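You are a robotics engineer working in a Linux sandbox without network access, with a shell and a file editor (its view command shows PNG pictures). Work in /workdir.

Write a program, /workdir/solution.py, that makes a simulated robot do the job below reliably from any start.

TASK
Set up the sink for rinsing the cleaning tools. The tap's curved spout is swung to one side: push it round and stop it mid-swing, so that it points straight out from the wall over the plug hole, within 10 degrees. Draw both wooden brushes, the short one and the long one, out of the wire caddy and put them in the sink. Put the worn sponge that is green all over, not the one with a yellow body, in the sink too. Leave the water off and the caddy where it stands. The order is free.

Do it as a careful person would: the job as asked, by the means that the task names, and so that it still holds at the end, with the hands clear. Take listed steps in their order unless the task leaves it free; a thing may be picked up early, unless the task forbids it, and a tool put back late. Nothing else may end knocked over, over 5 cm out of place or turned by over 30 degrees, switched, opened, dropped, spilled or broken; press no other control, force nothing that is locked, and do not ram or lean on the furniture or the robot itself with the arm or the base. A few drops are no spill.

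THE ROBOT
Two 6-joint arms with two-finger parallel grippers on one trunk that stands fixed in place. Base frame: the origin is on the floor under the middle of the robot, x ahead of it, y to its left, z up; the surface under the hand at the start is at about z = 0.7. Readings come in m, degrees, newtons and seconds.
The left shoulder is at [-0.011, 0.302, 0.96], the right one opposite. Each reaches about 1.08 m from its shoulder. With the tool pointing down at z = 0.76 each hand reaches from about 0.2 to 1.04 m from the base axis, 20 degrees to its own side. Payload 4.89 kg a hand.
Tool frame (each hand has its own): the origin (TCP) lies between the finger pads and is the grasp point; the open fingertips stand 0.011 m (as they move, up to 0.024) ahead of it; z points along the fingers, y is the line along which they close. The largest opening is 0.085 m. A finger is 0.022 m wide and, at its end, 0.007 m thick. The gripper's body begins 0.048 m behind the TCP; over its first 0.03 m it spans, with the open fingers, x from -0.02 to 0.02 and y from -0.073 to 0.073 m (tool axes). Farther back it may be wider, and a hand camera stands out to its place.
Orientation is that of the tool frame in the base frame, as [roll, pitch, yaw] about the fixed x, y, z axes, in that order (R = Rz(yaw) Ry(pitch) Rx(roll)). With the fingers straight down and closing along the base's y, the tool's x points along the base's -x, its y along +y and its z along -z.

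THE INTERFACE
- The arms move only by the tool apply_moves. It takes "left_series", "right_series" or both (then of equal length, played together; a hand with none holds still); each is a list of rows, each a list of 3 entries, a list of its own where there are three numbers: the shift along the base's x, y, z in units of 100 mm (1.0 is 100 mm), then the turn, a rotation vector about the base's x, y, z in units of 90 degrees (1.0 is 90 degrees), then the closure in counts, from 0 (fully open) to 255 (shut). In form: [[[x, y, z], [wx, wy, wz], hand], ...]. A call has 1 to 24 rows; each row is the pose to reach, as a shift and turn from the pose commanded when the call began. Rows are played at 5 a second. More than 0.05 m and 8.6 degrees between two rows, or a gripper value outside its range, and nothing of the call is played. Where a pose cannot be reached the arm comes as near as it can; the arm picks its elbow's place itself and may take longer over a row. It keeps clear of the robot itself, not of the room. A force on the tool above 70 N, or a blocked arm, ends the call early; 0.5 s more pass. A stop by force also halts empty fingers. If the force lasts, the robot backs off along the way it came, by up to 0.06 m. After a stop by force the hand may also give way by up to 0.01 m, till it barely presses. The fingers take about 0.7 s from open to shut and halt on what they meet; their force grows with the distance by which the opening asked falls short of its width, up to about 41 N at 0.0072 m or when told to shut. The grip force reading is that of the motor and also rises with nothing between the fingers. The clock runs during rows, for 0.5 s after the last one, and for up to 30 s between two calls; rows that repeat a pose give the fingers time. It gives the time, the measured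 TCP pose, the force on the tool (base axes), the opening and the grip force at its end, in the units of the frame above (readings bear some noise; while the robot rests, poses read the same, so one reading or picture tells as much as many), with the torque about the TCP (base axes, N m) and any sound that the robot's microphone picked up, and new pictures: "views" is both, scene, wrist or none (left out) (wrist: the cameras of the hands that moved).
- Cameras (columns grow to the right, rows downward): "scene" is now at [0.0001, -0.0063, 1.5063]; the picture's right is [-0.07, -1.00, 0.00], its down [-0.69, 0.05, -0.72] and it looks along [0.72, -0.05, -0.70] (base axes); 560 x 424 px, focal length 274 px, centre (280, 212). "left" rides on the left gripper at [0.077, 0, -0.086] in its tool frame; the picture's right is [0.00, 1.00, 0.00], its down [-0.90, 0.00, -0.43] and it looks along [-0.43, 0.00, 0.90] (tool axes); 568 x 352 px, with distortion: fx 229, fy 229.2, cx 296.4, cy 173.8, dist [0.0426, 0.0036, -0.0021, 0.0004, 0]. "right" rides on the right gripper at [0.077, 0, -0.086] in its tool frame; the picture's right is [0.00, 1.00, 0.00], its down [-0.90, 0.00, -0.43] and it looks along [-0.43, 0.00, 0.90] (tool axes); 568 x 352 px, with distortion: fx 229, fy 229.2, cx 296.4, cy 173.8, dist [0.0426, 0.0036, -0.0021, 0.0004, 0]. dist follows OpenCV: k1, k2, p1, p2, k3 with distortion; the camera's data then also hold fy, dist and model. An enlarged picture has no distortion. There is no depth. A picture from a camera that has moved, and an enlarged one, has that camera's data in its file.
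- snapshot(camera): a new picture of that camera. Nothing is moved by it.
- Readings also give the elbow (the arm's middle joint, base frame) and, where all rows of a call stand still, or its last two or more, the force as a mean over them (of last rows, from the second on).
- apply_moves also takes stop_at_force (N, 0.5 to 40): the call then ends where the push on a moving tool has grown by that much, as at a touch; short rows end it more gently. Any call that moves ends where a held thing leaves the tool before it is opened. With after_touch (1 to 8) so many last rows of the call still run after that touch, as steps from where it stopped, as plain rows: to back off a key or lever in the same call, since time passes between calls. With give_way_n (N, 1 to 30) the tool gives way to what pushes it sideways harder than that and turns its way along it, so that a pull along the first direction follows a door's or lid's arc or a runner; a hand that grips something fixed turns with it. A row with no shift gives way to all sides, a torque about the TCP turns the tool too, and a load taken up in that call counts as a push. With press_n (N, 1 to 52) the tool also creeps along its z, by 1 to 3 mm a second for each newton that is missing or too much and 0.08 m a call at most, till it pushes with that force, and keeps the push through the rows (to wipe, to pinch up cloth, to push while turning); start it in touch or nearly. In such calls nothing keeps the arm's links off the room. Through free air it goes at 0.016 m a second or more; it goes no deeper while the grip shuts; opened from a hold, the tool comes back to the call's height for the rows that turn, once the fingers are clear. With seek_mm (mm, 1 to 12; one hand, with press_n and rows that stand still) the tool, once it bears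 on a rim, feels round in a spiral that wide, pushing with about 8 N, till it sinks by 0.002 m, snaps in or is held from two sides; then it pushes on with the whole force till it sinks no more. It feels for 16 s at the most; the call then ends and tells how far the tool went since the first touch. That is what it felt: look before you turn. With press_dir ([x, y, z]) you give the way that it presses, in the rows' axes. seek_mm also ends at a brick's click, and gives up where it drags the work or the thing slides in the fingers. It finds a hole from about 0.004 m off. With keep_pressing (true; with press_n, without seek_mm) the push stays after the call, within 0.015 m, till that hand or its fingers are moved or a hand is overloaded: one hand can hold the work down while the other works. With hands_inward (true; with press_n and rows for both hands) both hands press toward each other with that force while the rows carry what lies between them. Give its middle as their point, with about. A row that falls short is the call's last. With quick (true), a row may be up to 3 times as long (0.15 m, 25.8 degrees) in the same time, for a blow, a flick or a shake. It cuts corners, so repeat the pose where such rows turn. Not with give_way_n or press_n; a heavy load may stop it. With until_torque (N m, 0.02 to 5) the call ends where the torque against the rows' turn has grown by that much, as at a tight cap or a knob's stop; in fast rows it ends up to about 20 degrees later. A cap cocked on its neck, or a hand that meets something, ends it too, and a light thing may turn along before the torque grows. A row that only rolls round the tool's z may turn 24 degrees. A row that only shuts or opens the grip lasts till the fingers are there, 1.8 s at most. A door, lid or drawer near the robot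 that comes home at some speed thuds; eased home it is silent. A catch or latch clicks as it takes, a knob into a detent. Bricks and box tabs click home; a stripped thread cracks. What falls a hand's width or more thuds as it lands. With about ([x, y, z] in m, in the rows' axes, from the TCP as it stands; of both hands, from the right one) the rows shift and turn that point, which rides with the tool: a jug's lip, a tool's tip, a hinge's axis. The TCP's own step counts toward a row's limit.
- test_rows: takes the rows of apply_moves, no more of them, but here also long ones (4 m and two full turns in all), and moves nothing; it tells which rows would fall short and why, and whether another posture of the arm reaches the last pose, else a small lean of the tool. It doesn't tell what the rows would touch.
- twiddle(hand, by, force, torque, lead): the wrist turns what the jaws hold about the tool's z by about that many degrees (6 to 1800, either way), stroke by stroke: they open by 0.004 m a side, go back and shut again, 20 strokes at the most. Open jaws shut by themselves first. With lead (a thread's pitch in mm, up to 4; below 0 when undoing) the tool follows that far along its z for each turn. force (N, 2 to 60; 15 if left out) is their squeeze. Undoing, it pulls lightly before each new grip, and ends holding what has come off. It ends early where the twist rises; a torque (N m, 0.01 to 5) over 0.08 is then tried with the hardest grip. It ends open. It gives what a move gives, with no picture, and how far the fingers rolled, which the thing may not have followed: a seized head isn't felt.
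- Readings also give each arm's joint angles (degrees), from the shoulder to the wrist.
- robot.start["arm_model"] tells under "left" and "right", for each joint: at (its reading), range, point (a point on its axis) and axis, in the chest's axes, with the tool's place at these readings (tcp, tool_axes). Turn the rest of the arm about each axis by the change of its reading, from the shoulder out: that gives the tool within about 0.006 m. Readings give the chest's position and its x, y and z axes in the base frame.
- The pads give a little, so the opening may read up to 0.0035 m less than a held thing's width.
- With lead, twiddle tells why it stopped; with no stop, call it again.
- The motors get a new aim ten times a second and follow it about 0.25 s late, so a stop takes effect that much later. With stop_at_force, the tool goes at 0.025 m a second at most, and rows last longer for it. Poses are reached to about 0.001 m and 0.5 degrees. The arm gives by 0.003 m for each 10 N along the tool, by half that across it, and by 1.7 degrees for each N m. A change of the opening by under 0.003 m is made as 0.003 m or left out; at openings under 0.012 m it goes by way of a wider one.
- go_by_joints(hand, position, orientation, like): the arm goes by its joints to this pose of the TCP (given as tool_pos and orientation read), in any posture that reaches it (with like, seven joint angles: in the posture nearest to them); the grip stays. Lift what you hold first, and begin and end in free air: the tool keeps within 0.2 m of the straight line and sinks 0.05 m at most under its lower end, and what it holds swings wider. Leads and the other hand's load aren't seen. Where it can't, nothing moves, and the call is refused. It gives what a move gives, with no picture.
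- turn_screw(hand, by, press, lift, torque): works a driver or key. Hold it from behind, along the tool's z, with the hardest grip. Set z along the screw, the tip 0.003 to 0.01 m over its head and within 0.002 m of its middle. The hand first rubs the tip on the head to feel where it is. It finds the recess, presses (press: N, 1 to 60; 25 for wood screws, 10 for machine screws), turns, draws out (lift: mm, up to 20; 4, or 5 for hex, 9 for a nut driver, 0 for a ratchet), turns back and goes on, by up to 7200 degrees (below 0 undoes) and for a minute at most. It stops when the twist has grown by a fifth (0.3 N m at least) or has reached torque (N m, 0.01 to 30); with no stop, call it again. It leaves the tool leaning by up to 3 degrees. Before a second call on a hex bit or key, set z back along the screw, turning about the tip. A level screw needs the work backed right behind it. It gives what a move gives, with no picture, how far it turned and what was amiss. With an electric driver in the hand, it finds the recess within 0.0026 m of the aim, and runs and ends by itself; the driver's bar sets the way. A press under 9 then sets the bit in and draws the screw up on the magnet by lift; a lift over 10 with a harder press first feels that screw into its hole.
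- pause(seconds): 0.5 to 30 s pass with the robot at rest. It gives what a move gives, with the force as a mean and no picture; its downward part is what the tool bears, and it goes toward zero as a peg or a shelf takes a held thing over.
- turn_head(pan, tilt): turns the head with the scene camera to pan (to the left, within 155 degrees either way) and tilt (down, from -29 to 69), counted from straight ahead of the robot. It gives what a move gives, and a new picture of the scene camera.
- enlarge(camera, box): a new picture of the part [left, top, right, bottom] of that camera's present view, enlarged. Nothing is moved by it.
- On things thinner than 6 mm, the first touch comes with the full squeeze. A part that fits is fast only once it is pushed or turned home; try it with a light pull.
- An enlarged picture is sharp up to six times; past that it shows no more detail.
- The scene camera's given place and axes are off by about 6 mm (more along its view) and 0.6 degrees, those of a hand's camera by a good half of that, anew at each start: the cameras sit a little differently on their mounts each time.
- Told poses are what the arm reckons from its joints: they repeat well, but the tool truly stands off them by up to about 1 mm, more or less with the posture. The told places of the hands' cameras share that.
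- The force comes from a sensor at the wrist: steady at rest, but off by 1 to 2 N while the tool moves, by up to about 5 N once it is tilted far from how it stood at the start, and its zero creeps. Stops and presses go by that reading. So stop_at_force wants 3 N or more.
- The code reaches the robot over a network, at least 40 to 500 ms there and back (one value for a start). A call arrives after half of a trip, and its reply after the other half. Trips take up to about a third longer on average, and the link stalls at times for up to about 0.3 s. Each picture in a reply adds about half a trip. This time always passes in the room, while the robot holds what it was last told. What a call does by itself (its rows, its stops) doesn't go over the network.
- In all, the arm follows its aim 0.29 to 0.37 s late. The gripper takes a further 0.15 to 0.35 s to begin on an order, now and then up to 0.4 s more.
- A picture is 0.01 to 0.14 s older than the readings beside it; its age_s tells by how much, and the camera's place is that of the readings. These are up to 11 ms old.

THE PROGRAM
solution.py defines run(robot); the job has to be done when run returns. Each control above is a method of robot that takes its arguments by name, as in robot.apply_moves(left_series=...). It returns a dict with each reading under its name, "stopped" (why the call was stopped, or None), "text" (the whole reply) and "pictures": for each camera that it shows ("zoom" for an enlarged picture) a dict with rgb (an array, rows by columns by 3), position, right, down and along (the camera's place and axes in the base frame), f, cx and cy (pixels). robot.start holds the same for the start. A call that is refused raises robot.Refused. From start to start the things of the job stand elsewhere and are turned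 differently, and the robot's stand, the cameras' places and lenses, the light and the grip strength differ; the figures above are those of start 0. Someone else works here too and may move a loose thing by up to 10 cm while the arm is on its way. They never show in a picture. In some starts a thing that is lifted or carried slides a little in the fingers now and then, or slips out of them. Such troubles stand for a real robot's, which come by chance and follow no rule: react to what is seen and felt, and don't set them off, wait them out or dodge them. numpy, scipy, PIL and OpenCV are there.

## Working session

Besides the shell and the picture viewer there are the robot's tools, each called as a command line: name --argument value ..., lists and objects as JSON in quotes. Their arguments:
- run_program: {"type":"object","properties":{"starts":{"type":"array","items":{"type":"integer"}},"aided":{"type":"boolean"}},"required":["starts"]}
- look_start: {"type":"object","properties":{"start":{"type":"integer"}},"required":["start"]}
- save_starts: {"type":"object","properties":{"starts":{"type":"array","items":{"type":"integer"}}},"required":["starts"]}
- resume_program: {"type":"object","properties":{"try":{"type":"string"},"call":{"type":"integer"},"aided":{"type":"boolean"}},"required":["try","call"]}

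Start 0 reads:
clock: 0.0
left_tool_pos: [0.3807, 0.0715, 1.2917]
left_orientation: [-180.0, 0.1, -180.0]
left_ft_force: [0.0, 0.0, 0.0]
left_wrist_torque: [0.0, 0.0, 0.0]
left_grip_width: 0.0851
left_gripper_force: 0.1
left_joint angles: [30.9, -1.2, 0.0, 68.9, 67.8, 90.0, 30.9]
left_elbow: [0.0488, 0.4179, 1.3851]
right_tool_pos: [0.3597, -0.3086, 1.3166]
right_orientation: [-180.0, -0.1, -179.9]
right_ft_force: [0.0, 0.0, 0.0]
right_wrist_torque: [0.0, 0.0, 0.0]
right_grip_width: 0.0851
right_gripper_force: 0.0
right_joint angles: [-4.4, -20.2, 0.0, 79.5, 59.3, 90.0, -4.5]
right_elbow: [-0.086, -0.402, 1.3589]
chest position: [-0.0001, 0.0001, 0.9599]
chest axes: [[1.0, 0.0, 0.0], [0.0, 1.0, 0.0], [0.0, 0.0, 1.0]]
head pan, tilt: [-4.2, 44.0]
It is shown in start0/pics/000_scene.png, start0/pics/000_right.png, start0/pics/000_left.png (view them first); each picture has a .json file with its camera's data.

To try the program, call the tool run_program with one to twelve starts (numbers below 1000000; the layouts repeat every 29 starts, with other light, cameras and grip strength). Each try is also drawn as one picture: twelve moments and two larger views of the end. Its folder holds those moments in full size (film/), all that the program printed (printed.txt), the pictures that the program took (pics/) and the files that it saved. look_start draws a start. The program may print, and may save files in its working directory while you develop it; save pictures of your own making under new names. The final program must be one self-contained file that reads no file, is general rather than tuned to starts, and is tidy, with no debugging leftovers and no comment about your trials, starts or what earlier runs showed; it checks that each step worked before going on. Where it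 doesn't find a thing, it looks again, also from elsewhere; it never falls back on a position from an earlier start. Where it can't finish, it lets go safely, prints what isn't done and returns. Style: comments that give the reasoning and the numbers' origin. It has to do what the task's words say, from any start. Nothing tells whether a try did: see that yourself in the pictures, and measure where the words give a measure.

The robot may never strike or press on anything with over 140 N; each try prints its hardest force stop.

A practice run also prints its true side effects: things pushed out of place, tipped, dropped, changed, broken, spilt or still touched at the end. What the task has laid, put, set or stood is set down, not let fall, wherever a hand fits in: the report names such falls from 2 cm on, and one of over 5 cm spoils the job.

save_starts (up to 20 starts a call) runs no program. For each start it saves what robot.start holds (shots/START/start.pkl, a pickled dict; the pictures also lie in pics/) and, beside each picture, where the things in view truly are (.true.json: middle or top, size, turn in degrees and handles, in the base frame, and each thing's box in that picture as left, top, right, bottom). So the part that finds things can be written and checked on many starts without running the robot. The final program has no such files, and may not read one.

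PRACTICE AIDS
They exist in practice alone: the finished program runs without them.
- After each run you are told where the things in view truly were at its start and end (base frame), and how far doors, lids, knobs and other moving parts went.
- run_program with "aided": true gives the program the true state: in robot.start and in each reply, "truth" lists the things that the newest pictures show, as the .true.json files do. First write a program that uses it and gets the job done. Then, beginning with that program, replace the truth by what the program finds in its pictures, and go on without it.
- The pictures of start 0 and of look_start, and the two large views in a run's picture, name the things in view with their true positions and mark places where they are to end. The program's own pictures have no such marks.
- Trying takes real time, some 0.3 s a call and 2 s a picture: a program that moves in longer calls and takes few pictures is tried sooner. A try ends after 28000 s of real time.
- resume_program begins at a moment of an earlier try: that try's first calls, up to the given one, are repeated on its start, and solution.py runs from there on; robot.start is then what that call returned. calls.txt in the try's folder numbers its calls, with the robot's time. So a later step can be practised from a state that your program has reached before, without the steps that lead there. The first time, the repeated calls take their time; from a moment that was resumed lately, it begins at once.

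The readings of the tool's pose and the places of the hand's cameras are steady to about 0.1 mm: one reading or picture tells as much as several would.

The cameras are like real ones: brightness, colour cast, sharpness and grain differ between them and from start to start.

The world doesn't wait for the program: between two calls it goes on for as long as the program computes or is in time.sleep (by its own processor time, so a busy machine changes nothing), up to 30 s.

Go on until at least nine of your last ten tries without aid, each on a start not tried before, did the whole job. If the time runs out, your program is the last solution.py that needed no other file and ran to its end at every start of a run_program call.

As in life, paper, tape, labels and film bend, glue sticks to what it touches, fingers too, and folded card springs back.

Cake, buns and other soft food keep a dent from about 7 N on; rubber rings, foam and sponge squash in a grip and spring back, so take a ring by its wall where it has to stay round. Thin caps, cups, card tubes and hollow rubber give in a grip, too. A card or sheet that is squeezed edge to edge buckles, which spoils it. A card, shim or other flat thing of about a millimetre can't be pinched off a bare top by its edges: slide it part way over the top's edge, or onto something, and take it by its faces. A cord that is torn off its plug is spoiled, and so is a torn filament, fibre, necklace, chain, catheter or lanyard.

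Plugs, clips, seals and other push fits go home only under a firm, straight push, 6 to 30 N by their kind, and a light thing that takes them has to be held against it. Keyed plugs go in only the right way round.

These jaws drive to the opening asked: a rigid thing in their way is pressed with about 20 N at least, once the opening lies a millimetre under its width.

```bash
cd /workdir; ls -laR . | head -50; cat start0/pics/*.json; nproc; free -g
```

```text
.:
total 16
drwxr-xr-x  4 agent agent 4096 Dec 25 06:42 .
drwxr-xr-x 22 root  root  4096 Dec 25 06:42 ..
drwxr-xr-x  2 agent agent 4096 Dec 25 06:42 pics
drwxr-xr-x  3 agent agent 4096 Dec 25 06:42 start0

./pics:
total 8
drwxr-xr-x 2 agent agent 4096 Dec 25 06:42 .
drwxr-xr-x 4 agent agent 4096 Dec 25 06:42 ..

./start0:
total 12
drwxr-xr-x 3 agent agent 4096 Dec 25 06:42 .
drwxr-xr-x 4 agent agent 4096 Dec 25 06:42 ..
drwxr-xr-x 2 agent agent 4096 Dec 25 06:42 pics

./start0/pics:
total 936
drwxr-xr-x 2 agent agent   4096 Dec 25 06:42 .
drwxr-xr-x 3 agent agent   4096 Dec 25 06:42 ..
-rw-r--r-- 1 agent agent    274 Jan  1  1970 000_left.json
-rw-r--r-- 1 agent agent 276939 Jan  1  1970 000_left.png
-rw-r--r-- 1 agent agent    275 Jan  1  1970 000_right.json
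-rw-r--r-- 1 agent agent 285754 Jan  1  1970 000_right.png
-rw-r--r-- 1 agent agent    199 Jan  1  1970 000_scene.json
-rw-r--r-- 1 agent agent 371151 Jan  1  1970 000_scene.png
{"position": [0.3037, 0.0724, 1.3772], "right": [0.0005, 1.0, -0.0023], "down": [0.9025, 0.0005, 0.4305], "along": [0.4305, -0.0022, -0.9025], "f": 229.0, "cx": 296.4, "cy": 173.8, "fy": 229.2, "dist": [0.0426, 0.0036, -0.0021, 0.0004, 0], "model": "radial", "age_s": 0.036}{"position": [0.281, -0.3082, 1.4029], "right": [-0.0018, 1.0, -0.0013], "down": [0.9037, 0.0022, 0.4282], "along": [0.4282, -0.0004, -0.9037], "f": 229.0, "cx": 296.4, "cy": 173.8, "fy": 229.2, "dist": [0.0426, 0.0036, -0.0021, 0.0004, 0], "model": "radial", "age_s": 0.017}{"position": [0.0001, -0.0063, 1.5063], "right": [-0.0731, -0.9973, 0.0], "down": [-0.6933, 0.0508, -0.7189], "along": [0.717, -0.0525, -0.6951], "f": 273.9, "cx": 280.0, "cy": 212.0, "age_s": 0.037}2
               total        used        free      shared  buff/cache   available
Mem:               3           0           3           0           0           3
Swap:              0           0           0
```

View /workdir/start0/pics/000_scene.png

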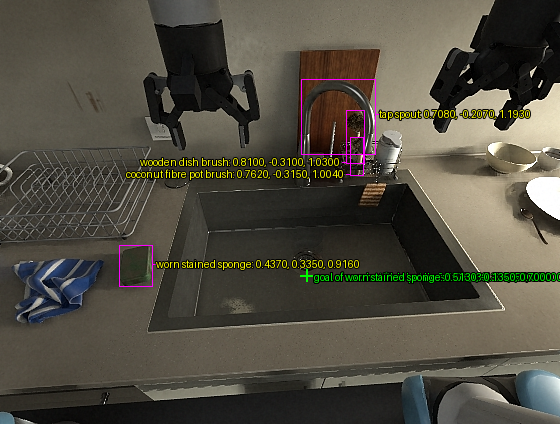

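View /workdir/start0/pics/000_right.png

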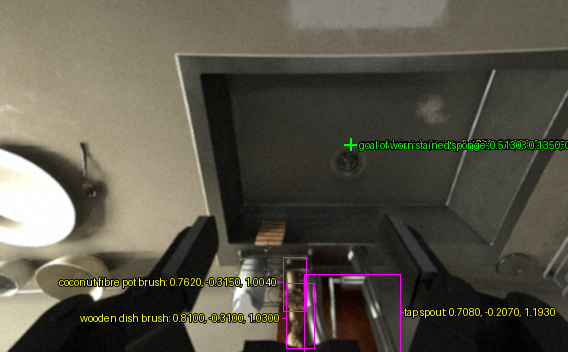

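View /workdir/start0/pics/000_left.png

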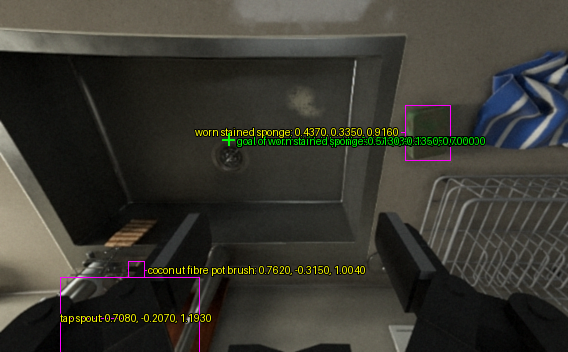

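save_starts --starts '[0,1,2,3,4,5,6,7,8,9,10,11,12,13,14,15,16,17,18,19]'

```text
shots/0: start.pkl, pics/000_scene.true.json, pics/000_right.true.json, pics/000_left.true.json
shots/1: start.pkl, pics/000_scene.true.json, pics/000_right.true.json, pics/000_left.true.json
shots/2: start.pkl, pics/000_scene.true.json, pics/000_right.true.json, pics/000_left.true.json
shots/3: start.pkl, pics/000_scene.true.json, pics/000_right.true.json, pics/000_left.true.json
shots/4: start.pkl, pics/000_scene.true.json, pics/000_right.true.json, pics/000_left.true.json
shots/5: start.pkl, pics/000_scene.true.json, pics/000_right.true.json, pics/000_left.true.json
shots/6: start.pkl, pics/000_scene.true.json, pics/000_right.true.json, pics/000_left.true.json
shots/7: start.pkl, pics/000_scene.true.json, pics/000_right.true.json, pics/000_left.true.json
shots/8: start.pkl, pics/000_scene.true.json, pics/000_right.true.json, pics/000_left.true.json
shots/9: start.pkl, pics/000_scene.true.json, pics/000_right.true.json, pics/000_left.true.json
shots/10: start.pkl, pics/000_scene.true.json, pics/000_right.true.json, pics/000_left.true.json
shots/11: start.pkl, pics/000_scene.true.json, pics/000_right.true.json, pics/000_left.true.json
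shots/12: start.pkl, pics/000_scene.true.json, pics/000_right.true.json, pics/000_left.true.json
shots/13: start.pkl, pics/000_scene.true.json, pics/000_right.true.json, pics/000_left.true.json
shots/14: start.pkl, pics/000_scene.true.json, pics/000_right.true.json, pics/000_left.true.json
shots/15: start.pkl, pics/000_scene.true.json, pics/000_right.true.json, pics/000_left.true.json
shots/16: start.pkl, pics/000_scene.true.json, pics/000_right.true.json, pics/000_left.true.json
shots/17: start.pkl, pics/000_scene.true.json, pics/000_right.true.json, pics/000_left.true.json
shots/18: start.pkl, pics/000_scene.true.json, pics/000_right.true.json, pics/000_left.true.json
shots/19: start.pkl, pics/000_scene.true.json, pics/000_right.true.json, pics/000_left.true.json
```

look_start --start 1

```text
clock: 0.0
left_tool_pos: [0.3879, 0.0031, 1.2376]
left_orientation: [-180.0, 0.0, -180.0]
left_ft_force: [0.0, 0.0, 0.0]
left_wrist_torque: [0.0, 0.0, 0.0]
left_grip_width: 0.0853
left_gripper_force: 0.0
left_joint angles: [37.2, 4.5, 0.0, 71.4, 75.8, 90.0, 37.2]
left_elbow: [0.082, 0.394, 1.3839]
right_tool_pos: [0.3714, -0.2948, 1.2979]
right_orientation: [-180.0, 0.0, 180.0]
right_ft_force: [0.0, 0.0, 0.0]
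right_wrist_torque: [0.0, 0.0, 0.0]
right_grip_width: 0.0853
right_gripper_force: 0.0
right_joint angles: [-1.6, -19.4, 0.0, 82.2, 62.9, 90.0, -1.6]
right_elbow: [-0.0808, -0.4092, 1.3608]
chest position: [-0.0, 0.0, 0.9599]
chest axes: [[1.0, 0.0, 0.0], [0.0, 1.0, 0.0], [0.0, 0.0, 1.0]]
head pan, tilt: [-5.1, 45.0]
pictures: runs/002_start1/pics/000_scene.png, runs/002_start1/pics/000_right.png, runs/002_start1/pics/000_left.png
```

save_starts --starts '[20,21,22,23,24,25,26,27,28,29,30,31,32,33,34,35,36,37,38,39]'

```text
shots/20: start.pkl, pics/000_scene.true.json, pics/000_right.true.json, pics/000_left.true.json
shots/21: start.pkl, pics/000_scene.true.json, pics/000_right.true.json, pics/000_left.true.json
shots/22: start.pkl, pics/000_scene.true.json, pics/000_right.true.json, pics/000_left.true.json
shots/23: start.pkl, pics/000_scene.true.json, pics/000_right.true.json, pics/000_left.true.json
shots/24: start.pkl, pics/000_scene.true.json, pics/000_right.true.json, pics/000_left.true.json
shots/25: start.pkl, pics/000_scene.true.json, pics/000_right.true.json, pics/000_left.true.json
shots/26: start.pkl, pics/000_scene.true.json, pics/000_right.true.json, pics/000_left.true.json
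shots/27: start.pkl, pics/000_scene.true.json, pics/000_right.true.json, pics/000_left.true.json
shots/28: start.pkl, pics/000_scene.true.json, pics/000_right.true.json, pics/000_left.true.json
shots/29: start.pkl, pics/000_scene.true.json, pics/000_right.true.json, pics/000_left.true.json
shots/30: start.pkl, pics/000_scene.true.json, pics/000_right.true.json, pics/000_left.true.json
shots/31: start.pkl, pics/000_scene.true.json, pics/000_right.true.json, pics/000_left.true.json
shots/32: start.pkl, pics/000_scene.true.json, pics/000_right.true.json, pics/000_left.true.json
shots/33: start.pkl, pics/000_scene.true.json, pics/000_right.true.json, pics/000_left.true.json
shots/34: start.pkl, pics/000_scene.true.json, pics/000_right.true.json, pics/000_left.true.json
shots/35: start.pkl, pics/000_scene.true.json, pics/000_right.true.json, pics/000_left.true.json
shots/36: start.pkl, pics/000_scene.true.json, pics/000_right.true.json, pics/000_left.true.json
shots/37: start.pkl, pics/000_scene.true.json, pics/000_right.true.json, pics/000_left.true.json
shots/38: start.pkl, pics/000_scene.true.json, pics/000_right.true.json, pics/000_left.true.json
shots/39: start.pkl, pics/000_scene.true.json, pics/000_right.true.json, pics/000_left.true.json
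```

```bash
cd /workdir; ls shots/0 shots/0/pics; cat shots/0/pics/000_scene.true.json; echo; cat shots/1/pics/000_scene.true.json; python3 -c "
import pickle
d=pickle.load(open('shots/0/start.pkl','rb'))
for k,v in d.items():
    if k=='pictures':
        for c,p in v.items(): print(c,{a:(b if a!='rgb' else b.shape) for a,b in p.items()})
    else: print(k,':',v)
"; python3 -c "import cv2,scipy,numpy,sys;print(cv2.__version__,scipy.__version__,numpy.__version__,sys.version)"; pip list 2>/dev/null
```

```text
shots/0:
pics
start.pkl

shots/0/pics:
000_left.json
000_left.png
000_left.true.json
000_right.json
000_right.png
000_right.true.json
000_scene.json
000_scene.png
000_scene.true.json
{"time_s": 0.0, "things": [{"name": "tap spout", "centre": [0.708, -0.207, 1.193], "handles": [[0.647, -0.279, 1.128]], "moves": "turns", "axis": [0.0, 0.0, 1.0], "pivot": [0.77, -0.132, 0.901], "now": 50.0, "shut_open": [0.0, 55.0], "box": [301, 79, 375, 154]}, {"name": "wooden dish brush", "centre": [0.81, -0.31, 1.03], "size": [0.042, 0.06, 0.223], "yaw": 146.0, "tilt": 6, "foot_top_z": [0.916, 1.144], "box": [346, 110, 364, 163]}, {"name": "sink bowl", "top": [0.513, -0.135, 0.7], "size": [0.68, 0.4], "yaw": -90.0}, {"name": "coconut fibre pot brush", "centre": [0.762, -0.315, 1.004], "size": [0.06, 0.063, 0.164], "yaw": 130.0, "tilt": 5, "foot_top_z": [0.919, 1.089], "box": [350, 137, 363, 175]}, {"name": "worn stained sponge", "centre": [0.437, 0.335, 0.916], "corners": [[0.487, 0.315, 0.917], [0.474, 0.374, 0.903], [0.387, 0.354, 0.903], [0.4, 0.296, 0.903]], "top_z": 0.932, "box": [119, 245, 152, 286]}]}
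{"time_s": 0.0, "things": [{"name": "tap spout", "centre": [0.708, -0.257, 1.193], "handles": [[0.647, -0.329, 1.128]], "moves": "turns", "axis": [0.0, 0.0, 1.0], "pivot": [0.77, -0.182, 0.901], "now": 50.0, "shut_open": [0.0, 55.0], "box": [303, 92, 369, 157]}, {"name": "wooden dish brush", "centre": [0.81, -0.36, 1.03], "size": [0.042, 0.06, 0.223], "yaw": 146.0, "tilt": 6, "foot_top_z": [0.916, 1.144], "box": [341, 119, 359, 165]}, {"name": "sink bowl", "top": [0.513, -0.185, 0.7], "size": [0.68, 0.4], "yaw": -90.0}, {"name": "coconut fibre pot brush", "centre": [0.762, -0.365, 1.004], "size": [0.06, 0.063, 0.164], "yaw": 130.0, "tilt": 5, "foot_top_z": [0.919, 1.089], "box": [345, 142, 357, 174]}, {"name": "worn stained sponge", "centre": [0.398, 0.29, 0.916], "corners": [[0.447, 0.312, 0.903], [0.359, 0.327, 0.903], [0.349, 0.268, 0.917], [0.437, 0.253, 0.929]], "top_z": 0.932, "box": [136, 251, 175, 287]}]}stopped : None
text : clock: 0.0
left_tool_pos: [0.3807, 0.0715, 1.2917]
left_orientation: [-180.0, 0.1, -180.0]
left_ft_force: [0.0, 0.0, 0.0]
left_wrist_torque: [0.0, 0.0, 0.0]
left_grip_width: 0.0851
left_gripper_force: 0.1
left_joint angles: [30.9, -1.2, 0.0, 68.9, 67.8, 90.0, 30.9]
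left_elbow: [0.0488, 0.4179, 1.3851]
right_tool_pos: [0.3597, -0.3086, 1.3166]
right_orientation: [-180.0, -0.1, -179.9]
right_ft_force: [0.0, 0.0, 0.0]
right_wrist_torque: [0.0, 0.0, 0.0]
right_grip_width: 0.0851
right_gripper_force: 0.0
right_joint angles: [-4.4, -20.2, 0.0, 79.5, 59.3, 90.0, -4.5]
right_elbow: [-0.086, -0.402, 1.3589]
chest position: [-0.0001, 0.0001, 0.9599]
chest axes: [[1.0, 0.0, 0.0], [0.0, 1.0, 0.0], [0.0, 0.0, 1.0]]
head pan, tilt: [-4.2, 44.0]
clock : 0.0
left_tool_pos : [0.3807, 0.0715, 1.2917]
left_orientation : [-180.0, 0.1, -180.0]
left_ft_force : [0.0, 0.0, 0.0]
left_wrist_torque : [0.0, 0.0, 0.0]
left_grip_width : 0.0851
left_gripper_force : 0.1
left_joint angles : [30.9, -1.2, 0.0, 68.9, 67.8, 90.0, 30.9]
left_elbow : [0.0488, 0.4179, 1.3851]
right_tool_pos : [0.3597, -0.3086, 1.3166]
right_orientation : [-180.0, -0.1, -179.9]
right_ft_force : [0.0, 0.0, 0.0]
right_wrist_torque : [0.0, 0.0, 0.0]
right_grip_width : 0.0851
right_gripper_force : 0.0
right_joint angles : [-4.4, -20.2, 0.0, 79.5, 59.3, 90.0, -4.5]
right_elbow : [-0.086, -0.402, 1.3589]
chest position : [-0.0001, 0.0001, 0.9599]
chest axes : [[1.0, 0.0, 0.0], [0.0, 1.0, 0.0], [0.0, 0.0, 1.0]]
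head pan, tilt : [-4.2, 44.0]
scene {'position': array([ 1.0000e-04, -6.3000e-03,  1.5063e+00]), 'right': array([-0.0731, -0.9973,  0.    ]), 'down': array([-0.6933,  0.0508, -0.7189]), 'along': array([ 0.717 , -0.0525, -0.6951]), 'f': 273.9, 'cx': 280.0, 'cy': 212.0, 'age_s': 0.037, 'rgb': (424, 560, 3)}
right {'position': array([ 0.281 , -0.3082,  1.4029]), 'right': array([-0.0018,  1.    , -0.0013]), 'down': array([0.9037, 0.0022, 0.4282]), 'along': array([ 4.282e-01, -4.000e-04, -9.037e-01]), 'f': 229.0, 'cx': 296.4, 'cy': 173.8, 'fy': 229.2, 'dist': array([ 0.0426,  0.0036, -0.0021,  0.0004,  0.    ]), 'model': 'radial', 'age_s': 0.017, 'rgb': (352, 568, 3)}
left {'position': array([0.3037, 0.0724, 1.3772]), 'right': array([ 5.0e-04,  1.0e+00, -2.3e-03]), 'down': array([9.025e-01, 5.000e-04, 4.305e-01]), 'along': array([ 0.4305, -0.0022, -0.9025]), 'f': 229.0, 'cx': 296.4, 'cy': 173.8, 'fy': 229.2, 'dist': array([ 0.0426,  0.0036, -0.0021,  0.0004,  0.    ]), 'model': 'radial', 'age_s': 0.036, 'rgb': (352, 568, 3)}
arm_model : {'left': {'at': [30.93, -1.17, 0.0, 68.87, 67.77, 90.01, 30.92], 'range': [[-170.0, 170.0], [-95.0, 112.0], [0.0, 0.0], [2.0, 164.0], [-66.0, 273.0], [-170.0, 170.0], [-175.0, 175.0]], 'point': [[0.06, 0.42, 0.0], [-0.0109, 0.3016, 0.0], [-0.0109, 0.3016, 0.0], [0.0489, 0.4185, 0.4249], [0.36, 0.232, 0.5737], [0.2947, 0.1231, 0.5737], [0.3806, 0.0717, 0.4738]], 'axis': [[0.0, 0.0, -1.0], [0.514, 0.8578, 0.0], [0.0, 0.0, 0.0], [0.514, 0.8578, 0.0], [-0.514, -0.8578, 0.0], [0.8578, -0.514, 0.0013], [-0.0013, 0.0005, 1.0]], 'slides': [False, False, False, False, False, False, False], 'tcp': [0.3808, 0.0716, 0.3318], 'tool_axes': [[-1.0, 0.0003, -0.0013], [0.0003, 1.0, -0.0005], [0.0013, -0.0005, -1.0]]}, 'right': {'at': [-4.43, -20.19, 0.0, 79.54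, 59.26, 89.99, -4.52], 'range': [[-170.0, 170.0], [-95.0, 112.0], [0.0, 0.0], [2.0, 164.0], [-66.0, 273.0], [-170.0, 170.0], [-175.0, 175.0]], 'point': [[0.06, -0.42, 0.0], [0.0707, -0.2824, 0.0], [0.0707, -0.2824, 0.0], [-0.0857, -0.4017, 0.3989], [0.2505, -0.4277, 0.5987], [0.2603, -0.3011, 0.5987], [0.3599, -0.3088, 0.4986]], 'axis': [[0.0, 0.0, 1.0], [0.0772, 0.997, 0.0], [0.0, 0.0, 0.0], [0.0772, 0.997, 0.0], [-0.0772, -0.997, 0.0], [-0.997, 0.0772, 0.0015], [-0.0015, 0.0003, -1.0]], 'slides': [False, False, False, False, False, False, False], 'tcp': [0.3597, -0.3088, 0.3566], 'tool_axes': [[-1.0, -0.0017, 0.0015], [-0.0017, 1.0, 0.0003], [-0.0015, 0.0003, -1.0]]}}
4.12.0 1.16.1 2.3.5 3.13.15 (main, Aug  5 2026, 12:25:43) [GCC 15.3.0]
```

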